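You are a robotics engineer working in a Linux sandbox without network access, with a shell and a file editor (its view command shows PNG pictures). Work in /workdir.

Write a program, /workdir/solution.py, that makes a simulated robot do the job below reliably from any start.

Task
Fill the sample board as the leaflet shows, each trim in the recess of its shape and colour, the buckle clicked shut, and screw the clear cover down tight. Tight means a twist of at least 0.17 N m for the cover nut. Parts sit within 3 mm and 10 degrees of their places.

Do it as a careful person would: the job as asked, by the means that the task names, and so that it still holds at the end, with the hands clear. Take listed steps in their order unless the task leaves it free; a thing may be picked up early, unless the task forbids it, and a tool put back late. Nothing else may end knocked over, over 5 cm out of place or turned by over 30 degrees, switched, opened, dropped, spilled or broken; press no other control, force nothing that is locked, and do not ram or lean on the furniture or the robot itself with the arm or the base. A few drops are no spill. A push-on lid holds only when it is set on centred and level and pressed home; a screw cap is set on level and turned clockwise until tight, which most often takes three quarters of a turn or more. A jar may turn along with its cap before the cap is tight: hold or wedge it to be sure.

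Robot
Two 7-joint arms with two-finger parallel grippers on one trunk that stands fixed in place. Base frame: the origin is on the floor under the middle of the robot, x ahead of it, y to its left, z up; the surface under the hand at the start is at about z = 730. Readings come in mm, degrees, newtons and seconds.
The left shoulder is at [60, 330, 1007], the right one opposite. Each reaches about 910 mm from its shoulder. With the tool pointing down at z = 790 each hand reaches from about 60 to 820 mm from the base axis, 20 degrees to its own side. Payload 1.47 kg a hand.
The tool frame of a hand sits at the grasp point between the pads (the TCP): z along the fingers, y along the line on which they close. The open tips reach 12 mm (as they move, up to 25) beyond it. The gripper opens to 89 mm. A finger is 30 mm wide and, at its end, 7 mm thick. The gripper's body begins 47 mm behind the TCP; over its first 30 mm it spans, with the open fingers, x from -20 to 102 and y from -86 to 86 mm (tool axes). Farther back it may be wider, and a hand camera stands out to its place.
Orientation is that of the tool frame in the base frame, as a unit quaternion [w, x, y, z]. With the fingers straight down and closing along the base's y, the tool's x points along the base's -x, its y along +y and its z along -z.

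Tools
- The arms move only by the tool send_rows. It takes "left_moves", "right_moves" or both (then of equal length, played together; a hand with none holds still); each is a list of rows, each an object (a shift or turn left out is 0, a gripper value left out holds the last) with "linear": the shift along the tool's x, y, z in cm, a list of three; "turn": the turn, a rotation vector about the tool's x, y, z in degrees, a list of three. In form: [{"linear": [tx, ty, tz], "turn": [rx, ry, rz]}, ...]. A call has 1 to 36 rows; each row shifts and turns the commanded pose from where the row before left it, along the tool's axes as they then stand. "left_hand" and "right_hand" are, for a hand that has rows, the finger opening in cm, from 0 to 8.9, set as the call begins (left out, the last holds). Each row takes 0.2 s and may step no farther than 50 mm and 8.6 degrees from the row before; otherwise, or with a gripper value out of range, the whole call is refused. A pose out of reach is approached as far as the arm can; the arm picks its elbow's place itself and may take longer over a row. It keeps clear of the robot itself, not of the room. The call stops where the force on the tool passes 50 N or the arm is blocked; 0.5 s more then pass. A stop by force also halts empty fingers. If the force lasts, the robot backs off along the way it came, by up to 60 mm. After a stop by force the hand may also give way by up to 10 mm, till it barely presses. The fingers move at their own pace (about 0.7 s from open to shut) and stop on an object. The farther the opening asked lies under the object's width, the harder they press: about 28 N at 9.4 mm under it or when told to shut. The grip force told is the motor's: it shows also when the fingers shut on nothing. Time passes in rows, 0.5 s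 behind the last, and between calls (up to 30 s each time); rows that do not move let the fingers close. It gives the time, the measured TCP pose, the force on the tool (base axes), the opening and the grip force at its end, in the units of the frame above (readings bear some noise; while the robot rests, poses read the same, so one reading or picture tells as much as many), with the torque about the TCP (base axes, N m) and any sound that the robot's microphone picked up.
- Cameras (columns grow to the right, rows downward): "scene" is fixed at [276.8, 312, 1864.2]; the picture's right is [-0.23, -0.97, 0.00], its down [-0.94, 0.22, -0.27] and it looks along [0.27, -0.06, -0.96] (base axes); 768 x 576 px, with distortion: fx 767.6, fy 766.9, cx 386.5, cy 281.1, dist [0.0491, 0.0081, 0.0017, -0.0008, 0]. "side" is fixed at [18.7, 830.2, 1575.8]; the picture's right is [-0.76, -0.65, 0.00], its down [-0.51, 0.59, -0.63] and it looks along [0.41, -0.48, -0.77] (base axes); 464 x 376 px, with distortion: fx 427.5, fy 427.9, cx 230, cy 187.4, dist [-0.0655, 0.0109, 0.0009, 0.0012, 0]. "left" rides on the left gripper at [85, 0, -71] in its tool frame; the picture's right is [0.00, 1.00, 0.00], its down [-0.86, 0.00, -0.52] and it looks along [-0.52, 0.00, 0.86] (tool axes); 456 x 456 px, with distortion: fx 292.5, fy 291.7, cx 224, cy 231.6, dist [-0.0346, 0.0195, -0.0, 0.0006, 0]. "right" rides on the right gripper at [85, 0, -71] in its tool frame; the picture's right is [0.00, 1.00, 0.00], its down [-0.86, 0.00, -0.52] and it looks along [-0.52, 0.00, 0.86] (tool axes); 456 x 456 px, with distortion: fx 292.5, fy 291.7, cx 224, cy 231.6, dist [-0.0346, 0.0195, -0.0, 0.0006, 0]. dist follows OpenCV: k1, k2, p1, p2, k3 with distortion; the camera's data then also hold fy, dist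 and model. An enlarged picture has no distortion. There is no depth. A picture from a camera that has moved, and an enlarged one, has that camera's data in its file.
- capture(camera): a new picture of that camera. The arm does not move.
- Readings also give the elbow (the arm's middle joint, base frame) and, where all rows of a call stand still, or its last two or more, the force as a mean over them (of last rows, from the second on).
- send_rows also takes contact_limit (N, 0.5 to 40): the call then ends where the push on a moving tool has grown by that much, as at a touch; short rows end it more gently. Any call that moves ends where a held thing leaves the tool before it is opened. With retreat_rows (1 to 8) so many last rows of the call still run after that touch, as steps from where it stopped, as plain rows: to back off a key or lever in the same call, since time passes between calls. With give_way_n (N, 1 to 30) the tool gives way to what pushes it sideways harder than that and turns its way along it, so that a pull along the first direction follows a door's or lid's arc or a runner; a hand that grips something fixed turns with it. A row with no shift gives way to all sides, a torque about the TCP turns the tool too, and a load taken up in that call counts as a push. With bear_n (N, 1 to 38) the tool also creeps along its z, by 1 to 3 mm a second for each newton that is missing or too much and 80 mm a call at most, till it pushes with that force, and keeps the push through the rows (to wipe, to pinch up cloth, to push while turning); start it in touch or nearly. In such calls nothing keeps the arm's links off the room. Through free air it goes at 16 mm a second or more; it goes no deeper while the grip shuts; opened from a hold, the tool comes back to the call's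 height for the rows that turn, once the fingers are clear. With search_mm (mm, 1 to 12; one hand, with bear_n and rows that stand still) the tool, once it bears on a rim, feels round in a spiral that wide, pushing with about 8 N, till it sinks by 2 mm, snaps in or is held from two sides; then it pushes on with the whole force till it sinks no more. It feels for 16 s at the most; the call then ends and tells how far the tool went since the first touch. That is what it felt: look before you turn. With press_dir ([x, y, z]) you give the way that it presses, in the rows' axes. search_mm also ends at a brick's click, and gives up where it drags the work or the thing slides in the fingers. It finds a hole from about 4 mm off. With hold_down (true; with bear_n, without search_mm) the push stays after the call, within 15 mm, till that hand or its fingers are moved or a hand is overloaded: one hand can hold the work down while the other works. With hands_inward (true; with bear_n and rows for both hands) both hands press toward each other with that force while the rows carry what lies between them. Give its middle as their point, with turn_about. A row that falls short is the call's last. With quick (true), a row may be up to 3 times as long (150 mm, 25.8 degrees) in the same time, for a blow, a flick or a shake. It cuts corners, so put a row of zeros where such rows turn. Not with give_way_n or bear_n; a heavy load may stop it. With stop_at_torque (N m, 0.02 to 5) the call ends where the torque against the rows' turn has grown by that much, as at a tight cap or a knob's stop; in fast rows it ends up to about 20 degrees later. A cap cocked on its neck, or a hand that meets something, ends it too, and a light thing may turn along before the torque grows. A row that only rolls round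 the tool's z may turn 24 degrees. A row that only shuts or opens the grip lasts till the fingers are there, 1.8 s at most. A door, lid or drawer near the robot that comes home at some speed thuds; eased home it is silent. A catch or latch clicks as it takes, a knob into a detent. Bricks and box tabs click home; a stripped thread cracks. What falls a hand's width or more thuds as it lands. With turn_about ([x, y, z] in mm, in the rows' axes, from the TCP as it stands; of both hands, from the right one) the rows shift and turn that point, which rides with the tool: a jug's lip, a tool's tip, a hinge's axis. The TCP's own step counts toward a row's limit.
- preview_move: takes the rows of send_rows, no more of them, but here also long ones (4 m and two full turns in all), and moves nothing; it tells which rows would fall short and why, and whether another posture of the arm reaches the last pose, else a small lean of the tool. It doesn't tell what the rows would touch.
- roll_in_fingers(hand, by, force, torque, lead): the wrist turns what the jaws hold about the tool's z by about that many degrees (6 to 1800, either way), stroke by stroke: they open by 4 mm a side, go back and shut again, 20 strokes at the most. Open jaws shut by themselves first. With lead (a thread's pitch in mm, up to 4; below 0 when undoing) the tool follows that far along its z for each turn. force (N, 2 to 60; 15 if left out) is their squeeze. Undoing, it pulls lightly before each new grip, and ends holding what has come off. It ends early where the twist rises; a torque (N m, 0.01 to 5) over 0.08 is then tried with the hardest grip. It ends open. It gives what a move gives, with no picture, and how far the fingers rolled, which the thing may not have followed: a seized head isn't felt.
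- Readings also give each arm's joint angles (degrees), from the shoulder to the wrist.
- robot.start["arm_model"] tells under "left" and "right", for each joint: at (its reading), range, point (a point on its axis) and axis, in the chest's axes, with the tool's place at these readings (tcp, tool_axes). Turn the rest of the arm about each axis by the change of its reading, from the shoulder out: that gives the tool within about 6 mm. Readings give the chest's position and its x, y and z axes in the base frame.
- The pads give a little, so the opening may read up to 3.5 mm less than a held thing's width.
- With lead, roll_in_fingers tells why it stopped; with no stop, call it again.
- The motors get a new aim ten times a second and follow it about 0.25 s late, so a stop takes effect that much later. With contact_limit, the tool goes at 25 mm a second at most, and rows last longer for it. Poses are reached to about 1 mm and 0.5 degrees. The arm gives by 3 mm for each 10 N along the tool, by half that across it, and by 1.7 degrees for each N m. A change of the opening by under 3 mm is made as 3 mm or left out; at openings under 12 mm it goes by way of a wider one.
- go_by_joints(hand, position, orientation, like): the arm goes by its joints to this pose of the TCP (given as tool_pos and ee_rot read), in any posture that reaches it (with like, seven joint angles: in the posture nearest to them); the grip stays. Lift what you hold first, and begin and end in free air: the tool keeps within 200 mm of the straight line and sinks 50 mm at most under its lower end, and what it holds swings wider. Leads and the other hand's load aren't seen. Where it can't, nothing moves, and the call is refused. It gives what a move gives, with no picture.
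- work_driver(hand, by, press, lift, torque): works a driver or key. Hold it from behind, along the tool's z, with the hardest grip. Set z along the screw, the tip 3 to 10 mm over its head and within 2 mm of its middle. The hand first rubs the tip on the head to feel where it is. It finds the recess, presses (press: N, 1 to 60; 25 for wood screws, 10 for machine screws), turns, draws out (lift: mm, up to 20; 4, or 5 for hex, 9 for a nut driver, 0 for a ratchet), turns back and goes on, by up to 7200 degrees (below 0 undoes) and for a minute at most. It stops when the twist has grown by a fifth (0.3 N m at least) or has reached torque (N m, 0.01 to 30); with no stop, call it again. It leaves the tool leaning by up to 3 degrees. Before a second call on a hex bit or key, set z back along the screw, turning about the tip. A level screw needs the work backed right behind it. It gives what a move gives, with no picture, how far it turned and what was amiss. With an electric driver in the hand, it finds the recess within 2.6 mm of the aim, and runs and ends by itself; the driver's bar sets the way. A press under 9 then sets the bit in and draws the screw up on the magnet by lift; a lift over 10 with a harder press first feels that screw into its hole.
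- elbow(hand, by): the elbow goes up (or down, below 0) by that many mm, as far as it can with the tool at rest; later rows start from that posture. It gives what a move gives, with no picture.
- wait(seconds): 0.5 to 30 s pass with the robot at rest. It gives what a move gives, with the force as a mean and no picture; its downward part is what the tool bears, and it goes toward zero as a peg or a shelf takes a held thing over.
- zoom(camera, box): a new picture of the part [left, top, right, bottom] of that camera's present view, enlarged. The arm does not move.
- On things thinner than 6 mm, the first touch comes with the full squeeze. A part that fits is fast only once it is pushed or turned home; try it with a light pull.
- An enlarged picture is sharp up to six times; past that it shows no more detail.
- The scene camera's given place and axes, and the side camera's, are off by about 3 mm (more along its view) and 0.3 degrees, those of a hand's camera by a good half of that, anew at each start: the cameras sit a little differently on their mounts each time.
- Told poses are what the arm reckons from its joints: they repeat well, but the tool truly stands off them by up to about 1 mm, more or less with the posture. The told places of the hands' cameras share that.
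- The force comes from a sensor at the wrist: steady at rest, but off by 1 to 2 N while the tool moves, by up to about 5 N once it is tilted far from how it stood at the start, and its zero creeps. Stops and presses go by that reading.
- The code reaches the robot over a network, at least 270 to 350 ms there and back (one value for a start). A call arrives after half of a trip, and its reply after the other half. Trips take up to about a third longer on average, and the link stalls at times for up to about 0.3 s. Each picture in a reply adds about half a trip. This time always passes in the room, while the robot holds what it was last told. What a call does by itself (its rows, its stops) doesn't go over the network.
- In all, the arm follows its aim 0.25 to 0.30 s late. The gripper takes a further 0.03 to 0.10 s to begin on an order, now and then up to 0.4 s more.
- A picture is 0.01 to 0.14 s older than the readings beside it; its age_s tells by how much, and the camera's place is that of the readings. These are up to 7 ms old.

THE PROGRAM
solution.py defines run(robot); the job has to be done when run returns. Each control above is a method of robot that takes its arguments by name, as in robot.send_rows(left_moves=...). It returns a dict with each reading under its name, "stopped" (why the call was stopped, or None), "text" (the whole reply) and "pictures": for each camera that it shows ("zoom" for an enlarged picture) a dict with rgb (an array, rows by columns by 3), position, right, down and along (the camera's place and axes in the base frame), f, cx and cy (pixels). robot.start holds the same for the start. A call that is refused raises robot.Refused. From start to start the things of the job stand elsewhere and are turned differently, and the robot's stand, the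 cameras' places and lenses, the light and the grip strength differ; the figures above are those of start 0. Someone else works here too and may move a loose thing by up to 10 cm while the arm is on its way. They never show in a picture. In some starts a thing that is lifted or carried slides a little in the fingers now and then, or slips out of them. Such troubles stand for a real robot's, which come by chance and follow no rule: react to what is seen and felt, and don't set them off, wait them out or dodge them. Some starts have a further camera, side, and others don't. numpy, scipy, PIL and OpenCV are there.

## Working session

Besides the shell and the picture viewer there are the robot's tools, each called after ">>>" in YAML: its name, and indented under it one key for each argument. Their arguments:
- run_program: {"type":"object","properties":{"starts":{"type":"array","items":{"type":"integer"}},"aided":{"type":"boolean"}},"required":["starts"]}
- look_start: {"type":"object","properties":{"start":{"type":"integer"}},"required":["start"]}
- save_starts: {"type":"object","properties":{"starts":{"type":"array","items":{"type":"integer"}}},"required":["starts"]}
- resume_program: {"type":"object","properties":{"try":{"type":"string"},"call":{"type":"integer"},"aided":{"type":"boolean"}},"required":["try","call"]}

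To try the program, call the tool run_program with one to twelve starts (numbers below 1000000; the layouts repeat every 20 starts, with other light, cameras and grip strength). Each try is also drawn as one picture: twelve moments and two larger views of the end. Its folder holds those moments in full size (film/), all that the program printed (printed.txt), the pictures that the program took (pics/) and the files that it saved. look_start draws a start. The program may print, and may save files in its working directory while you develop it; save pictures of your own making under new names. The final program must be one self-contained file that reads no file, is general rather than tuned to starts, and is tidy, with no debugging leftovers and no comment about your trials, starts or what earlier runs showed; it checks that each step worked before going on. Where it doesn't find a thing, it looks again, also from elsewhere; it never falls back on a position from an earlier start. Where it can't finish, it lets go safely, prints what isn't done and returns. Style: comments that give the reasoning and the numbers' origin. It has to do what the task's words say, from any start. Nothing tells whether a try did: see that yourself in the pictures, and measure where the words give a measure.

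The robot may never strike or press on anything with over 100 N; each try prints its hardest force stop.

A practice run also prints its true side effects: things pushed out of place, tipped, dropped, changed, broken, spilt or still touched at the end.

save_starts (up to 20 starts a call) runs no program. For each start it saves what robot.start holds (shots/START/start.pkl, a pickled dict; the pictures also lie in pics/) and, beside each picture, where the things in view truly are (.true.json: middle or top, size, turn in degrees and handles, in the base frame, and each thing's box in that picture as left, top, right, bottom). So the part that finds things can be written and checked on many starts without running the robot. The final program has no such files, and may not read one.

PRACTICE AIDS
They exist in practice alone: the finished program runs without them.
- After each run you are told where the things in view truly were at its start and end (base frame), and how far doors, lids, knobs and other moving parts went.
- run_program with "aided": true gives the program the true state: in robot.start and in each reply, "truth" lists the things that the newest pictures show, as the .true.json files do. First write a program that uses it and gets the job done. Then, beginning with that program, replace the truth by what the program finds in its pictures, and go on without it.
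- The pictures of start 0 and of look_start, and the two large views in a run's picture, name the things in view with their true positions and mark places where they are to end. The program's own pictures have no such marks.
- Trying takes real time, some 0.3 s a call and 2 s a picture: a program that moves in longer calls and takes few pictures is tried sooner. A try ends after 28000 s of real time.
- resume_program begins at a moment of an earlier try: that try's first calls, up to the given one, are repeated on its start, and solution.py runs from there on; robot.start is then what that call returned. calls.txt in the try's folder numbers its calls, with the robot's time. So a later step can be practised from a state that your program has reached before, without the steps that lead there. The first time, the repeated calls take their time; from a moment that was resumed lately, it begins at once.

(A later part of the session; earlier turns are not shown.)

View /workdir/dev/v.png

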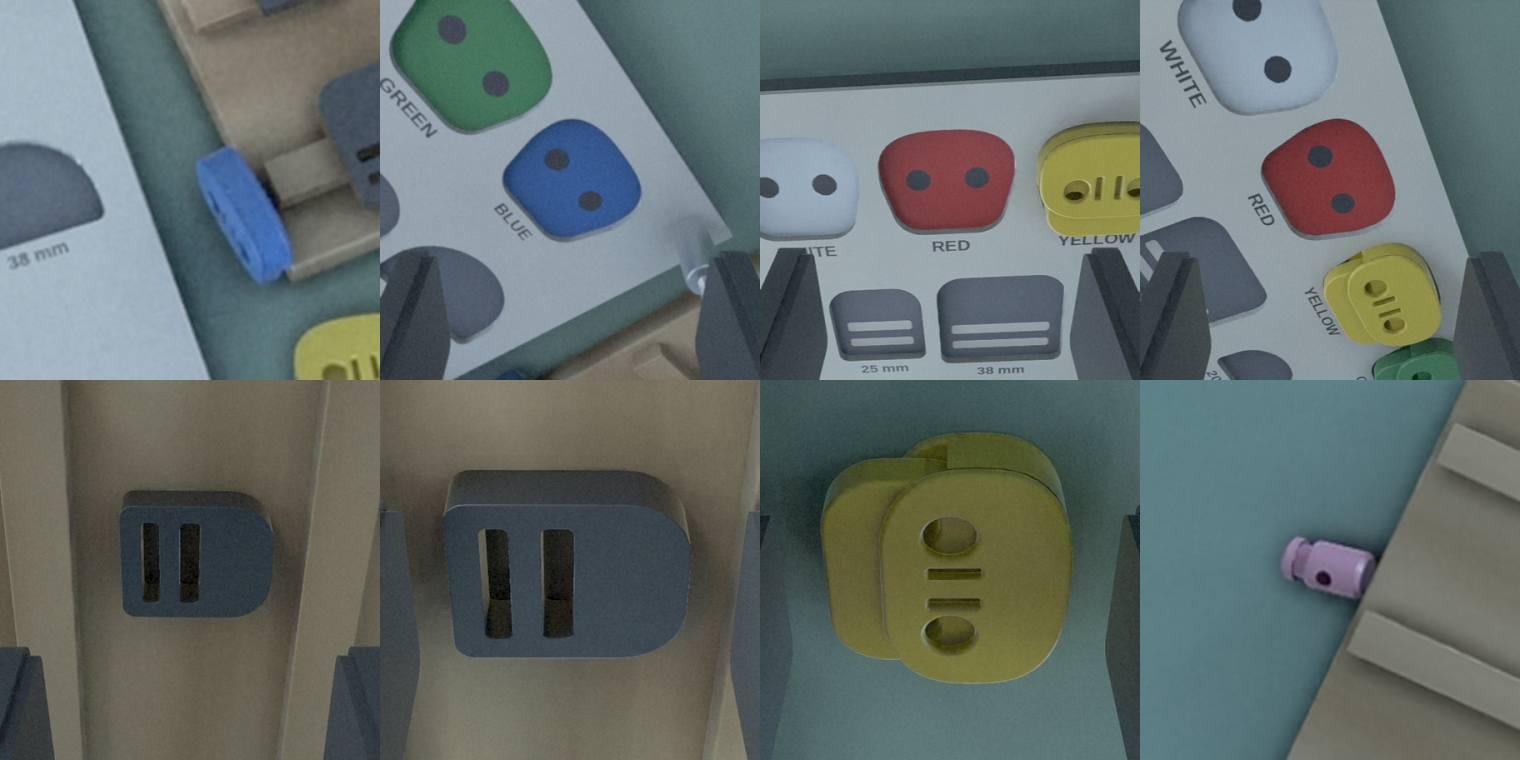

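```bash
cd /workdir && ls . src dev && wc -l src/* && cat src/a_geometry.py
```

```text
.:
dev
pics
runs
shots
solution.py
src
start0

dev:
ba.npy
ba.py
build.sh
c1.py
c2.py
c3.py
c4.py
c5.py
c6.py
c7.py
c8.py
col.py
core.py
d1.py
d2.py
d3.py
d4.py
d5.py
d6.py
d7.py
d8.py
d9.py
dims.py
dims2.py
e1.py
e2.py
e3.py
e_buckle.py
e_cover.py
ev.sh
ext.py
f1.py
f2.py
f3.py
f4.py
f5.py
f6.py
f7.py
fing.npy
fing.py
fing2.py
fing3.py
geo.py
h0.py
h1.py
joined.py
k.py
lg.sh
lib0.py
m0.png
m1.png
m2.png
m3.png
m4.png
mont.py
orthos.npy
parts.py
rec.py
see.py
sub.py
t1.py
t2.py
t3.py
tog.pkl
tr.py
v.png
v1.png
vw.py

src:
a_geometry.py
b_vision.py
c_finding.py
d_arm.py
e_bench.py
f_handler.py
g_job.py
  267 src/a_geometry.py
  177 src/b_vision.py
  274 src/c_finding.py
  317 src/d_arm.py
  311 src/e_bench.py
  266 src/f_handler.py
  347 src/g_job.py
 1959 total
"""Fill the sample board, click the buckle shut and screw the cover down.

The scene camera tells roughly where things lie.  Every grasp and every fit is
then measured with the camera of the hand that does it, by laying a model of
the part over the edges in an enlarged picture.

Lengths are in mm and angles in degrees.  A pose is a 4 x 4 matrix in the base
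frame's axes, with z counted from the table top.  Sizes of things were measured
in rectified close-ups unless a comment names another source.
"""
import itertools
from collections import namedtuple
from contextlib import suppress
from functools import cache, cached_property

import cv2
import numpy as np
from numpy.linalg import inv, norm
from scipy.spatial.transform import Rotation


class Setback(Exception):
    """A step did not work; it may be tried again."""


# ---------------------------------------------------------------- geometry

def shift(x=0.0, y=0.0, z=0.0):
    pose = np.eye(4)
    pose[:3, 3] = x, y, z
    return pose


def turn(x=0.0, y=0.0, z=0.0):
    """The pose turned by a rotation vector."""
    pose = np.eye(4)
    pose[:3, :3] = cv2.Rodrigues(np.radians([float(x), float(y), float(z)]))[0]
    return pose


def level(x, y, z, yaw):
    return shift(x, y, z) @ turn(z=yaw)


def apply(pose, points):
    return np.asarray(points, float) @ pose[:3, :3].T + pose[:3, 3]


def rotation_of(pose):
    return Rotation.from_matrix(pose[:3, :3]).as_rotvec(degrees=True)


def between(first, last, share):
    way, swing = last[:3, 3] - first[:3, 3], rotation_of(inv(first) @ last)
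    return shift(*way * share) @ first @ turn(*swing * share)


def bearing(vector):
    return np.degrees(np.arctan2(vector[1], vector[0]))


def yaw_of(pose):
    """Read off the y axis, which stays level when a hand leans or a part lies."""
    return bearing(pose[:3, 1]) - 90


def tilt_of(pose):
    return np.degrees(np.arccos(np.clip(pose[2, 2], -1, 1)))


def wrap(angle, period=360):
    return (angle + period / 2) % period - period / 2


def apart(first, second):
    """The distance between two poses, seen from above."""
    return norm(first[:2, 3] - second[:2, 3])


def arc(radius, first=0, last=360, centre=(0, 0), step=10):
    angles = np.radians(np.linspace(first, last, int(abs(last - first) / step) + 1))
    return np.c_[np.cos(angles), np.sin(angles)] * radius + centre


def rounded(left, right, low, high, low_radius=0.0, high_radius=None):
    """A rectangle with round corners."""
    a, b = low_radius, low_radius if high_radius is None else high_radius
    return np.vstack([arc(b, 0, 90, (right - b, high - b)), arc(b, 90, 180, (left + b, high - b)),
                      arc(a, 180, 270, (left + a, low + a)), arc(a, 270, 360, (right - a, low + a))])


def at_height(loop, z):
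    return np.c_[np.asarray(loop, float), np.full(len(loop), float(z))]


def prism(loop, low, high):
    return np.vstack([at_height(loop, low), at_height(loop, high)])


def box(xs, ys, zs):
    return np.array(list(itertools.product(xs, ys, zs)), float)


def lathe(*profile, centre=(0, 0)):
    """A round solid from (radius, height) pairs."""
    return np.vstack([at_height(arc(radius, centre=centre), z) for radius, z in profile])


def hull_order(points):
    return cv2.convexHull(np.ascontiguousarray(points[:, :2], np.float32), returnPoints=False)[:, 0]


def hull(points):
    return points[hull_order(points), :2]


def grown(loop, margin):
    """The convex hull of a loop, wider by a margin all round."""
    return hull((hull(loop)[:, None] + arc(margin, step=15)).reshape(-1, 2))


def depth_inside(polygon, points):
    """How far points lie inside a convex polygon as hull() gives it; negative outside."""
    sides = np.roll(polygon, -1, 0) - polygon
    long_enough = norm(sides, axis=1) > 1e-3
    sides, corners = sides[long_enough], polygon[long_enough]
    inward = np.c_[-sides[:, 1], sides[:, 0]] / norm(sides, axis=1)[:, None]
    return (points[..., :2] @ inward.T - (corners * inward).sum(1)).min(-1)


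# ---------------------------------------------------------------- the things

class Shape:
    """A thing's form, standing on z = 0 and turned as it goes on the board.

    solids  corner points of the convex pieces that it is made of
    marks   closed lines that show as edges, on its underside (z = 0) or on upward faces
    widths  what the jaws span across its y and its x; one figure if it is round
    free    how much of its foot the finger tips leave free
    rests   the turns about its y axis in which it can come to rest
    handle  how far from its middle, along x, the fingers take it
    """

    def __init__(self, solids, marks=(), widths=(), free=0.0, rests=(0,), handle=0.0):
        self.solids, self.marks, self.widths = list(solids), list(marks), widths
        self.free, self.rests = free, rests
        self.round = len(widths) == 1
        self.points = np.vstack(self.solids)
        self.height = self.points[:, 2].max()
        self.middle = np.array([0, 0, self.height / 2])
        self.handle = self.middle + (handle, 0, 0)
        self.radius = norm(self.points - self.middle, axis=1).max()

    def resting(self, x, y, floor, yaw, rest=0):
        """Its pose when it rests on a floor with its middle over x, y."""
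        pose = turn(z=yaw) @ turn(y=rest) @ shift(*-self.middle)
        return shift(x, y, floor - apply(pose, self.points)[:, 2].min()) @ pose


def rope_lock():
    """A superelliptic body with two cord holes, and a thinner plunger that stands out."""
    circle = arc(1, step=6)
    oval = np.sign(circle) * abs(circle) ** (2 / 2.7)
    body, rim = oval * (21.05, 14.5) + (0, 4.3), oval * (20.7, 14.15) + (0, 4.3)
    tab, tab_rim = rounded(-18, 18, -18.5, 0, 9, 0), rounded(-17.7, 17.7, -18.2, 0, 8.7, 0)
    solids = [np.vstack([prism(body, 0.35, 10.75), prism(rim, 0, 11.1)]),
              np.vstack([prism(tab, 2.7, 8.5), prism(tab_rim, 2.4, 8.8)])]
    holes = [at_height(arc(3.95, centre=(u, 0.6)), 10.8) for u in (-9.65, 9.65)]
    return Shape(solids, holes + [at_height((body + rim) / 2, 11)], (37.3, 42.1), free=4.5)


def strap_ring(strap):
    """A half circle on 10 mm of straight side, with a wall of 4.5 mm."""
    u, v = strap / 2 + 4.5, strap / 4 + 7.25
    hole = rounded(4.5 - u, u - 4.5, 4.5 - v, v - 4.5, 0.3, u - 4.5)
    outline = rounded(-u, u, -v, v, 2.5, u)
    return Shape([prism(outline, 0, 6)], [at_height(hole, 6), at_height(outline, 6)],
                 (2 * v, 2 * u), free=2.0)


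def ladder_buckle(strap):
    """A plate 8 mm wider than its strap, with two slots by its square end."""
    u, v = strap / 2 + 4, 0.275 * strap + 11
    slots = [at_height(rounded(4 - u, u - 4, low - v, high - v, 1.5), 8)
             for low, high in ((4.4, 8.6), (12.6, 17.3))]
    outline = rounded(-u, u, -v, v, 3, 9)
    return Shape([prism(outline, 0, 8)], slots + [at_height(outline, 8)], (2 * v, 2 * u), free=3.2)


def mirrored(half):
    half = np.array(half, float)
    return np.vstack([half, half[::-1] * (1, -1)])


def buckle_socket():
    """Tail, waist and mouth; the mouth opens toward +x."""
    tail, mouth = [(-19.95, 11), (-10, 16), (-5.9, 16)], [(7.3, 16), (19.85, 16)]
    notch = arc(7.4, -150, -30, (0.6, 19.45))
    pieces = [tail + [notch[3]], [(-8, 12.15), (8, 12.15)], [notch[-4]] + mouth]
    slot = at_height(rounded(-16.15, -12.45, -10.1, 10.1, 0.8), 13.1)
    return Shape([prism(mirrored(piece), 0.1, 13.3) for piece in pieces], [slot], (32.0, 40.0), free=5.0)


def buckle_plug():
    """A slotted head with three prongs toward -x."""
    prong = np.array([(5, 9.5), (-12.3, 9.5), (-22.8, 7.7), (-22.8, 9.5), (-18.1, 12.8), (5, 12.8)])
    pieces = [prong[[0, 1, 4, 5]], prong[[1, 2, 3, 4]] + [(1, 0), (0, 0), (0, 0), (0.3, 0)]]
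    solids = [prism(piece * (1, side), 0.5, 6.8) for piece in pieces for side in (1, -1)]
    solids += [prism(rounded(-18, 7, -2.5, 2.5, 2), 0.5, 6.8),
               prism(rounded(4, 22.8, -15.9, 15.9, 3), 0, 7.2)]
    slots = [at_height(rounded(u, u + 3.7, -12.5, 12.5, 1), 7.2) for u in (8.5, 15)]
    return Shape(solids, slots, (31.8, 45.6), free=1.5, handle=20)


LOCK, SOCKET, PLUG = rope_lock(), buckle_socket(), buckle_plug()
SOCKET_HALF, PLUG_HALF = SOCKET.widths[1] / 2, PLUG.widths[1] / 2
PLUG_HOME = shift(15.9, 0, 3.1)     # the plug in the socket's frame when the buckle is shut
RINGS = {strap: strap_ring(strap) for strap in (38, 25, 20)}
LADDERS = {strap: ladder_buckle(strap) for strap in (38, 25, 20)}
TOGGLE = Shape([lathe((6.55, 0), (7.5, 1.5), (7.5, 17), (6.75, 18)), lathe((5.2, 17), (5.2, 22)),
                lathe((6.8, 21.85), (6.8, 24.55), (5.1, 26))],
               widths=(15.0,), free=9.0, rests=(0, 90, 180))
NUT = Shape([lathe((6.8, 0), (6.8, 5)), lathe((10.75, 3.8), (10.75, 12.4), (10.4, 12.8))],
            [lathe(circle) for circle in ((3.4, 12.8), (10.4, 12.8), (3.4, 0), (6.8, 0))],
            widths=(21.5,), free=4.0, rests=(0, 90, 180))

RACK_TOP, RAIL_TOP = 12.0, 19.0     # the rings and ladder buckles wait on a wooden rack's rails

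# The board's own frame has its origin on the table under its middle, x along its
# rows (to the right as one reads it) and y toward the row of rope locks.
BOARD_HALF, BOARD_TOP, RECESS_DEPTH = np.array([148.0, 107.0]), 15.0, 3.0
POST_TOP, COVER_THICK = 41.0, 3.0
STUDS = np.array([(137.0, 96.0), (-137.0, -96.0)])
POSTS = np.vstack([STUDS, STUDS * (1, -1)])
POST = lathe((6, BOARD_TOP), (6, POST_TOP - 0.5), (5.5, POST_TOP))
STUD = Shape([lathe((3, 0), (3, 12), (2, 13))], [lathe((2, 13))])      # stands on its post
THREAD_START = 8.4      # how high over the post a nut rests before it is turned
BOARD = Shape([prism(rounded(-148, 148, -107, 107), 0, BOARD_TOP)]
              + [POST + (*post, 0) for post in POSTS] + [STUD.points + (*stud, POST_TOP) for stud in STUDS],
              [at_height(rounded(-148, 148, -107, 107), BOARD_TOP)])
# The clear cover shows by its dark frame, the rings round its holes and its knob.
KNOB = Shape([lathe((12, 10), (12, 22.7), (9.7, 25))], widths=(24.0,), free=7.0)
PANE = box(np.linspace(-146, 146, 20), np.linspace(-105, 105, 15), (0,))    # tells what it would touch
COVER = Shape([np.vstack([prism(rounded(-148, 148, -107, 107, 5), 0, COVER_THICK), PANE])],
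              [at_height(rounded(-144, 144, -103, 103), COVER_THICK)]
              + [lathe((radius, COVER_THICK), centre=stud) for radius in (3.9, 5.9) for stud in STUDS])

Trim = namedtuple("Trim", "name shape colour seat")     # seat: its pose in the board's frame


def trims():
    """What goes into the recesses, in the leaflet's order."""
    floor = BOARD_TOP - RECESS_DEPTH
    for colour, x in (("blue", 100), ("green", 50), ("yellow", 0), ("red", -50), ("white", -100)):
        yield Trim(f"{colour} rope lock", LOCK, colour, shift(x, 73.45, floor))
    for strap, x in ((38, 111), (25, 62), (20, 22)):
        yield Trim(f"{strap} mm strap ring", RINGS[strap], "black", shift(x, 12, floor))
    for strap, x in ((38, -33), (25, -80), (20, -118)):
        yield Trim(f"{strap} mm ladder buckle", LADDERS[strap], "black", shift(x, 12, floor))
    yield Trim("buckle socket", SOCKET, "black", shift(42, -58, floor))
    for colour, x in (("pink", -28), ("purple", -66), ("orange", -104)):
        yield Trim(f"{colour} toggle", TOGGLE, colour, shift(x, -58, floor))


# A recess has its trim's outline with this much play all round.
RIMS = [at_height(grown(apply(trim.seat, trim.shape.points), 0.6 if trim.shape.round else 0.85),
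                  BOARD_TOP) for trim in trims()]
```

```bash
cd /workdir && cat src/b_vision.py
```

```text
# ---------------------------------------------------------------- pictures

class View:
    """An undistorted picture and the pose of its camera (x right, y down, z ahead)."""

    def __init__(self, rgb, pose, focal, centre, table=None):
        self.rgb, self.pose, self.focal, self.centre = rgb, pose, focal, np.array(centre, float)
        self.table = table_tone(rgb, otherwise=table)
        self.size = np.array(rgb.shape[1::-1])
        self.blind = np.zeros(rgb.shape[:2], bool)      # where the robot hides the room

    def project(self, points):
        seen = (np.asarray(points, float) - self.pose[:3, 3]) @ self.pose[:3, :3]
        return self.centre + self.focal * seen[..., :2] / np.maximum(seen[..., 2:], 5.0)

    def on_plane(self, pixels, z):
        """Where the rays through some pixels meet a level plane."""
        flat = (np.asarray(pixels, float) - self.centre) / self.focal
        rays = flat @ self.pose[:3, :2].T + self.pose[:3, 2]
        return self.pose[:3, 3] + rays * (z - self.pose[2, 3]) / np.minimum(rays[..., 2:], -1e-3)

    def pixel_size(self, points):
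        return (np.asarray(points, float) - self.pose[:3, 3]) @ self.pose[:3, 2] / self.focal

    def shows(self, points):
        pixels = np.rint(self.project(points)).astype(int)
        within = ((pixels >= 2) & (pixels < self.size - 2)).all(-1)
        pixels = np.clip(pixels, 0, self.size - 1)
        return within & ~self.blind[pixels[..., 1], pixels[..., 0]]

    def mask(self, solids):
        """The pixels that convex solids cover."""
        mask = np.zeros(self.rgb.shape[:2], np.uint8)
        for solid in solids:
            fill(mask, self.project(solid))
        return mask > 0

    @cached_property
    def smooth(self):
        return cv2.GaussianBlur(self.rgb.astype(np.float32), (0, 0), 0.9)


def fill(image, pixels, value=1):
    corners = np.rint(np.clip(hull(pixels), -2e4, 2e4) * 16).astype(np.int32)
    cv2.fillConvexPoly(image, corners, value, shift=4)


def sample(image, pixels, how=cv2.INTER_LINEAR, border=cv2.BORDER_REPLICATE):
    return cv2.remap(image, pixels.astype(np.float32), None, how, borderMode=border)


def disc(radius):
    return cv2.getStructuringElement(cv2.MORPH_ELLIPSE, (2 * int(round(radius)) + 1,) * 2)


def vertex(before, peak, after):
    """Where a parabola through three samples peaks, from the middle one."""
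    return np.clip((before - after) / np.minimum(2 * (before - 2 * peak + after), -1e-9), -1, 1)


def along_loop(loop, pixels, step):
    """Evenly spread points of a closed line, and its normals there in the picture."""
    sides = np.roll(pixels, -1, 0) - pixels
    lengths = norm(sides, axis=1) + 1e-9
    ends = np.cumsum(lengths)
    stations = np.arange(step / 2, ends[-1], step)
    side = np.searchsorted(ends, stations)
    share = (1 - (ends[side] - stations) / lengths[side])[:, None]
    points = loop[side] * (1 - share) + np.roll(loop, -1, 0)[side] * share
    return points, (sides[:, ::-1] * (1, -1) / lengths[:, None])[side]


def visible_edges(view, shape, pose, spacing=None):
    """Points of a shape's outline and marks as a camera sees them, with their normals."""
    step = (spacing or min(shape.radius / 20, 2.5)) / max(view.pixel_size(pose[:3, 3]), 0.02)
    outlines = []
    for solid in shape.solids:
        pixels = view.project(apply(pose, solid))
        order = hull_order(pixels)
        outlines.append((solid[order], pixels[order]))
    found = []
    for loop, pixels in outlines:
        points, normals = along_loop(loop, pixels, step)
        beyond = view.project(apply(pose, points)) + normals
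        outer = np.ones(len(points), bool)
        for _, other in outlines:
            outer &= depth_inside(other, beyond) < 0
        found.append((points[outer], normals[outer]))
    eye = apply(inv(pose), view.pose[:3, 3])
    found += [along_loop(mark, view.project(apply(pose, mark)), step) for mark in shape.marks
              if (eye[2] if mark[0, 2] > 0 else -eye[2]) > 0.3 * norm(eye)]
    return tuple(np.vstack(column) for column in zip(*found))


def proud_edges(view, shape, pose):
    """The edges of a trim that show when its foot is in a recess."""
    points, normals = visible_edges(view, shape, pose)
    proud = points[:, 2] > RECESS_DEPTH - 0.5
    return points[proud], normals[proud]


def recess_edges(view, _, board):
    """The bounds of the recesses' floors: the rim on the camera's side, the wall's foot opposite."""
    eye, found = apply(inv(board), view.pose[:3, 3]), []
    for rim in RIMS:
        points, outward = along_loop(rim, rim[:, :2], 1.5)
        points[((eye - points)[:, :2] * outward).sum(1) < 0, 2] -= RECESS_DEPTH
        ahead = points + at_height(outward[:, ::-1] * (-0.1, 0.1), 0)
        sides = view.project(apply(board, ahead)) - view.project(apply(board, points))
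        found.append((points, sides[:, ::-1] * (1, -1) / (norm(sides, axis=1)[:, None] + 1e-9)))
    return tuple(np.vstack(column) for column in zip(*found))


def nearest_edges(view, pixels, normals, reach):
    """How far along each normal the likeliest edge lies (pixels), and how plain it is (0 to 1)."""
    half = int(np.ceil(1.6 * reach)) + 2
    offsets = np.arange(-half, half + 0.1, 0.5)
    lines = pixels[:, None] + offsets[:, None] * normals[:, None]
    sideways = (normals[:, ::-1] * (1, -1))[:, None]
    colours = sum(sample(view.smooth, lines + k * sideways) for k in (-1.5, 0, 1.5)) / 3
    slope = norm(colours[:, 2:] - colours[:, :-2], axis=2)
    # Contrast is taken against the brightness, so that edges in shadow count as well.
    # Grain stays under 0.02; from 0.12 on an edge is plain and only nearness decides.
    contrast = (slope / (norm(colours[:, 1:-1], axis=2) + 25))[:, 1:-1]
    peak = (slope[:, 1:-1] >= slope[:, :-2]) & (slope[:, 1:-1] > slope[:, 2:]) & (contrast > 0.02)
    merit = peak * np.minimum(contrast, 0.12) * np.exp(-0.5 * (offsets[2:-2] / reach) ** 2)
    best, rows = merit.argmax(1), np.arange(len(pixels))
    fine = vertex(slope[rows, best], slope[rows, best + 1], slope[rows, best + 2])
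    return offsets[best + 2] + fine / 2, np.minimum((peak * contrast)[rows, best] / 0.06, 1)


Fit = namedtuple("Fit", "pose support")     # support: the share of the edges that were found

# How far a fit may move a thing along and about x, y and z, as standard deviations.
ON_FLOOR = (10, 10, 0, 0, 0, 20)
ANY_WAY = (10, 10, 10, 15, 15, 20)


def refine(views, shape, pose, freedom=ON_FLOOR, reach=2.0, axes=np.eye(3), edges=visible_edges):
    """Move a shape until its edges lie on those in the pictures, looking ever nearer."""
    spread = np.maximum(np.r_[freedom[:3], np.radians(freedom[3:])], 1e-6)
    moved, support = np.zeros(6), 0.0
    for near in np.geomspace(reach, 0.25, 7):
        slopes, misses, slack, plain = [], [], [], []
        middle = apply(pose, shape.middle)
        for view in views:
            points, normals = edges(view, shape, pose)
            points = apply(pose, points)
            shown = view.shows(points)
            if shown.sum() < 8:
                continue
            points, normals = points[shown], normals[shown]
            pixels, size = view.project(points), view.pixel_size(points)
            offsets, strengths = nearest_edges(view, pixels, normals, max(near / size.mean(), 1.2))
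            outward = (normals * (pixels - view.centre)).sum(1) / view.focal
            across = np.c_[normals, -outward] @ view.pose[:3, :3].T
            slopes.append(np.c_[across @ axes, np.cross(points - middle, across) @ axes])
            misses.append(offsets * size)
            slack.append(np.maximum(0.25, 0.9 * size))
            plain.append(strengths)
        if not slopes:
            return Fit(pose, 0.0)
        slopes, misses, slack, plain = map(np.concatenate, (slopes, misses, slack, plain))
        step = np.zeros(6)
        for _ in range(4):
            # Neighbouring points err alike: all together count as 20 readings.
            weights = 20 * plain / len(plain) / (slack / 2.5) ** 2
            weights = weights / (1 + ((misses - slopes @ step) / np.maximum(near / 2, slack / 2)) ** 2)
            step = np.linalg.solve((slopes.T * weights) @ slopes + np.diag(spread ** -2.0),
                                   (slopes.T * weights) @ misses - moved / spread ** 2)
        moved += step
        pose = (shift(*(middle + axes @ step[:3])) @ turn(*np.degrees(axes @ step[3:]))
                @ shift(*-middle) @ pose)
        support = np.mean(plain / (1 + ((misses - slopes @ step) / slack) ** 4))
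    return Fit(pose, support)
```

```bash
cd /workdir && cat src/c_finding.py
```

```text
def best_of(fits):
    return max(fits, key=lambda fit: fit.support, default=Fit(None, 0.0))


def plainer(plain, odd):
    """The fit with fewer liberties, unless the other is clearly better."""
    return odd if odd.support > plain.support + 0.06 else plain


def scan(views, shape, pose, spread, rises=(0,), edges=visible_edges):
    """Shift a shape to where its edges meet most contrast: sideways, and toward the last camera."""
    sight, steps = views[-1].pose[:3, 3] - apply(pose, shape.middle), np.linspace(-spread, spread, 9)
    offsets = (box(steps, steps, (0,))[:, None] + np.outer(rises, sight / sight[2])).reshape(-1, 3)
    scores = np.zeros(len(offsets))
    for view in views:
        points, normals = edges(view, shape, pose)
        shown = np.flatnonzero(view.shows(apply(pose, points)))
        shown = shown[::len(shown) // 100 + 1]
        if len(shown):
            points = apply(pose, points[shown])
            pixels = view.project(points + offsets[:, None])
            across = normals[shown] * np.maximum(spread / 5 / view.pixel_size(points), 1)[:, None]
            one, other = sample(view.smooth, pixels + across), sample(view.smooth, pixels - across)
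            scores += np.minimum(abs(one - other).sum(2) / ((one + other).sum(2) + 80), 0.1).mean(1)
    return Fit(shift(*offsets[scores.argmax()]) @ pose, scores.max())


def refine_around(views, shape, pose, spread, freedom, reach, edges=visible_edges):
    """Edges lock on only from near by, so the fit is also begun where a scan suggests."""
    return best_of(refine(views, shape, start, freedom, reach, edges=edges)
                   for start in (pose, scan(views, shape, pose, spread, edges=edges).pose))


# ---------------------------------------------------------------- finding things

# Each paint's log red/green, log green and log blue/green, less the table's, which
# takes out the camera's exposure and colour cast.
PAINTS = {"table": (0, -0.1, 0), "wood": (0.5, -0.3, -0.25), "board": (0.3, 0.2, 0.02),
          "white": (0.2, 0.47, 0.17), "black": (0.18, -0.95, 0.18), "red": (1.38, -1.0, 0.12),
          "yellow": (0.43, 0, -1.05), "green": (-0.45, -0.3, -0.39), "blue": (-0.3, -0.5, 0.68),
          "purple": (0.45, -0.8, 0.7), "pink": (0.66, -0.25, 0.27), "orange": (0.81, -0.4, -0.58)}


def tones(rgb):
    logs = np.log(rgb.astype(np.float32) + 4)
    return logs - logs[..., 1:2] * np.float32((1, 0, 1))


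def table_tone(rgb, otherwise=None):
    """The table is the one large thing that is mildly green."""
    found = tones(cv2.resize(rgb, (120, 120), interpolation=cv2.INTER_AREA)).reshape(-1, 3)
    greenish = abs(-(found[:, 0] + found[:, 2]) / 2 - 0.22) < 0.11
    return np.median(found[greenish], 0) if otherwise is None or greenish.mean() > 0.2 else otherwise


CHART_HEIGHT = 10.0     # overviews are laid flat at the height of most things' tops


def along_sight(view, pose, point, rise):
    """A pose moved toward the camera until a point of it lies so much higher."""
    sight = view.pose[:3, 3] - point
    return shift(*sight * rise / sight[2]) @ pose


class Chart:
    """A grid over the table, with columns along x and rows along y."""

    def __init__(self, middle, half, step=1.0):
        half = np.ceil(np.broadcast_to(half, 2) / step).astype(int)
        self.low, self.step = middle - half * step, step
        self.places = self.low + step * np.dstack(np.meshgrid(*map(np.arange, 2 * half + 1)))

    def cells(self, points):
        return (np.asarray(points)[..., :2] - self.low) / self.step

    def blank(self):
        return np.zeros(self.places.shape[:2], np.float32)

    def draw(self, solids):
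        image = self.blank()
        for solid in solids:
            fill(image, self.cells(solid))
        return image

    def read(self, image, points):
        cells = np.clip(np.rint(self.cells(points)), 0, np.array(image.shape[::-1]) - 1).astype(int)
        return image[cells[..., 1], cells[..., 0]]

    def paints(self, view, z):
        """Where a picture shows each paint, were everything at height z, and what it shows at all."""
        points = np.dstack([self.places, self.blank() + z])
        found = tones(sample(view.smooth, view.project(points))) - view.table
        # Shade changes the brightness far more than the hue, so brightness counts a quarter.
        weights, known = np.float32((1, 1 / 16, 1)), np.float32(list(PAINTS.values()))
        nearest = (found @ (known * weights).T - known ** 2 @ weights / 2).argmax(2)
        seen = view.shows(points)
        return {name: seen & (nearest == k) for k, name in enumerate(PAINTS)}, seen


def widen(image, radius):
    """Grow what is high in an image, or shrink it by a negative radius."""
    work = cv2.dilate if radius > 0 else cv2.erode
    return work(image.astype(np.float32), disc(abs(radius)))


def large_areas(mask):
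    """The outlines of a mask's areas of more than 50 square cm, with thin bridges cut."""
    outlines, _ = cv2.findContours(np.uint8(widen(widen(mask, -3), 3)), cv2.RETR_EXTERNAL,
                                   cv2.CHAIN_APPROX_SIMPLE)
    return [outline for outline in outlines if cv2.contourArea(outline) > 5000]


def balanced(inner, outer):
    """A stencil that gives 1 where the inner part is wholly covered and the outer not at all."""
    return inner / inner.sum() - outer / outer.sum()


def lay_stencil(chart, mask, inner, outer, yaws):
    """Where on the table a large flat thing fits best.  The stencil comes in 1 mm cells."""
    def coarse(image):
        return cv2.blur(image.astype(np.float32), (3, 3))[::3, ::3]

    evidence, stencil, half, found = coarse(mask), 9 * balanced(inner, outer), len(inner) // 2, []
    for yaw in yaws:
        turned = cv2.warpAffine(stencil, cv2.getRotationMatrix2D((half, half), -yaw, 1), inner.shape)
        _, score, _, corner = cv2.minMaxLoc(cv2.matchTemplate(evidence, coarse(turned), cv2.TM_CCORR))
        found.append(Fit(level(*chart.low + 3 * np.array(corner) + half, 0, yaw), score))
    return best_of(found)


def find_board(view, chart, paints):
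    """A pale slab with its pattern of recesses."""
    stencil = Chart(0, 195)
    slab, recesses = stencil.draw(BOARD.solids), stencil.draw(RIMS)
    rough = lay_stencil(chart, paints["board"] | paints["white"], slab - recesses,
                        widen(slab, 10) - slab + recesses, range(0, 360, 3))
    fit = refine([view], BOARD, rough.pose, (10, 10, 4, 0, 0, 5), 5.0)
    return fit.pose if rough.support > 0.5 and fit.support > 0.5 else None


def find_cover(view, chart, paints, over_board):
    """A thin dark frame round a dark knob."""
    stencil = Chart(0, 195)
    pane = stencil.draw(COVER.solids)
    dark = widen(pane, 1) - widen(pane, -5) + stencil.draw(KNOB.solids)
    rough = lay_stencil(chart, widen(paints["black"], 3), dark, widen(dark, 12) - widen(dark, 6),
                        range(0, 180, 2))
    middle = apply(rough.pose, (0, 0, CHART_HEIGHT))
    top = COVER_THICK + (POST_TOP if over_board(middle) else 0)
    pose = along_sight(view, shift(z=CHART_HEIGHT - COVER_THICK) @ rough.pose, middle, top - CHART_HEIGHT)
    fit = plainer(*(refine([view], COVER, pose, freedom, 5.0) for freedom in (ON_FLOOR, ANY_WAY)))
    return fit.pose if rough.support > 0.3 and fit.support > 0.4 else None


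def match_outline(view, shape, colour, middle, radius, floor, not_at=()):
    """Likely poses near a place: the thing's colour just inside its outline and not outside."""
    z = floor + shape.height / 2
    stencil = Chart(middle, 1.4 * shape.radius + 5)
    chart = Chart(middle, 1.4 * shape.radius + 5 + radius)
    paints, seen = chart.paints(view, z)
    evidence, found = np.float32(paints[colour] - seen / 2), []
    rim = len(stencil.places) // 2
    barred = chart.draw(arc(7, centre=place[:2]) for place in not_at)[rim:-rim, rim:-rim]
    for rest in shape.rests:
        fits = []
        for yaw in range(0, 360, 360 if shape.round and rest != 90 else 10):
            pose = shape.resting(*middle, floor, yaw, rest)
            body = stencil.draw(view.on_plane(view.project(apply(pose, solid)), z)
                                for solid in shape.solids)
            bands = balanced(body - widen(body, -3), widen(body, 3) - body)
            # What is hidden counts against a pose only a little.
            shown = 1 if seen.all() else cv2.matchTemplate(np.float32(seen), abs(bands) / 2, cv2.TM_CCORR)
            scores = cv2.matchTemplate(evidence, bands, cv2.TM_CCORR) / (0.75 * shown + 0.25)
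            _, score, _, corner = cv2.minMaxLoc(scores - barred)
            fits.append(Fit(shift(*chart.low + corner - stencil.low) @ pose, score))
        peaks = [fit for k, fit in enumerate(fits)
                 if fit.support >= max(fits[k - 1].support, fits[(k + 1) % len(fits)].support)]
        found += sorted(peaks, key=lambda fit: -fit.support)[:4]
    return found


def swung(shape, pose, *swing):
    """A thing's pose after a turn about its middle."""
    middle = apply(pose, shape.middle)
    return shift(*middle) @ turn(*swing) @ shift(*-middle) @ pose


def likeliest(fits):
    return [fit for fit in fits if fit.support > max(best_of(fits).support - 0.3, 0.25)]


def confirm(views, shape, rough, freedom, reach=2.0):
    """Refine a likely pose and rate it: edges count most, and overturned things are rare."""
    pose, support = refine(views, shape, rough.pose, freedom, reach)
    shown = max(view.shows(apply(pose, shape.points)).mean() for view in views)
    support *= min(shown + 0.5, 1)      # a few edges fit almost anything
    return Fit(pose, 0.75 * support + 0.25 * rough.support - 0.04 * (tilt_of(pose) > 45))


def find_nearby(views, shape, colour, pose):
    """A thing's pose within 14 mm of a guess and 20 mm of its height: level, or else aslant."""
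    def placed(rough, *swings):
        scans = (scan(views, shape, swung(shape, rough.pose, *swing), 3, range(-20, 21, 2)) for swing in swings)
        return Fit(best_of(scans).pose, rough.support)

    middle, floor = apply(pose, shape.middle), apply(pose, shape.points)[:, 2].min()
    outlines = likeliest(match_outline(views[-1], shape, colour, middle[:2], 14, floor)) + [Fit(pose, 0.5)]
    likely = [placed(rough, *box((0,), (0,), (0, -3.3, 3.3))) for rough in outlines]
    fit = best_of(confirm(views, shape, rough, (3, 3, 3, 0, 0, 5), 1.0) for rough in likely)
    if fit.support < 0.8:
        fit = plainer(fit, best_of(confirm(views, shape, rough, ANY_WAY) for rough in likely))
    if fit.support < 0.65:
        aslant = (placed(rough, tilt) for rough in outlines for tilt in arc(18, 0, 300, step=60))
        fit = plainer(fit, best_of(confirm(views, shape, rough, ANY_WAY) for rough in aslant))
    return fit


def fit_held_part(view, tool, pose, shape, gap):
    """A part's pose in the jaws.  Unless it has slid, it is off only a little, along the pads."""
    def clear_of_the_pads(*seen):
        points, normals = visible_edges(*seen)
        clear = (abs(apply(inv(tool) @ pose, points))[:, :2] * (-1, 1) < (-15, gap / 2 - 1)).any(1)
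        return points[clear], normals[clear]

    def fit_from(slides, swivels, freedom, reach):
        starts = (swung(shape, shift(*axes @ slide) @ pose, *swivel * axes[:, 1])
                  for slide, swivel in itertools.product(slides, swivels))
        return best_of(refine([view], shape, start, (*freedom, 0 if shape.round else 3), reach, axes,
                              clear_of_the_pads) for start in starts)

    axes = tool[:3, :3]
    fit = fit_from(box((0, -1, 1), (0,), (0,)), (0,), (3, 1, 0.05, 0.5, 0.3), 1.0)
    if fit.support < 0.72 or apart(fit.pose, pose) > 1:
        slides = box((0, -3, 3), (0,), (0, 3))
        slid = plainer(fit_from(slides, (0,), (3, 1, 3, 0.5, 0.3), 1.5),
                       fit_from(slides, (-15, -5, 5, 15), (3, 1, 3, 2, 5), 1.5))
        fit = slid if apart(fit.pose, pose) > 1.5 else plainer(fit, slid)
    return fit


def fit_held_cover(view, tool, pose):
    """The cover's round knob may roll between the pads."""
    fits = [refine([view], COVER, pose @ turn(z=spin), (2, 0.3, 3, 1, 6, 3), 4.0, tool[:3, :3])
            for spin in sorted(range(-18, 19, 3), key=abs)]
    return plainer(fits[0], best_of(fits))


def patches(chart, mask):
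    """Middle and radius of each patch from half a toggle's size to that of three large trims."""
    _, _, stats, _ = cv2.connectedComponentsWithStats(np.uint8(widen(widen(mask, -1), 1)))
    return [(chart.low + (left + width / 2, top + height / 2), max(width, height) / 2)
            for left, top, width, height, area in stats[1:] if 80 < area < 5000 and max(width, height) < 130]


def cross_hole(views, pose):
    """An upright toggle's pose with y along its cord hole.

    The hole's two mouths are dark spots 44 degrees wide, from 8 to 14 mm up the barrel.
    """
    angles, darkness, weight = np.arange(360), 0, 0.05
    rings = np.stack([at_height(arc(7.5, 0, 359, step=1), z) for z in (6, 10.5, 11, 11.5, 12, 15)])
    for view in views:
        foot = refine([view], TOGGLE, pose, (1, 1, 0, 0, 0, 0), 0.7).pose[:3, 3]
        light = np.log(sample(view.smooth, view.project(rings + foot)).sum(2) + 12)
        facing = np.cos(np.radians(angles - bearing(view.pose[:3, 3] - foot)))
        facing = np.maximum(facing - 0.1, 0) * view.shows(rings[2] + foot)
        darkness = darkness + facing * (np.minimum(light[0], light[-1]) - light[1:-1].mean(0))
        weight = weight + facing
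    darkness = darkness.reshape(2, -1).sum(0) / weight.reshape(2, -1).sum(0)
    off = abs(wrap(angles[:180, None] - angles[:180], 180))
    mouth = np.argmax(balanced(off <= 22, (off > 22) & (off <= 40)) @ darkness)
    return pose @ turn(z=mouth - 90 - yaw_of(pose))
```

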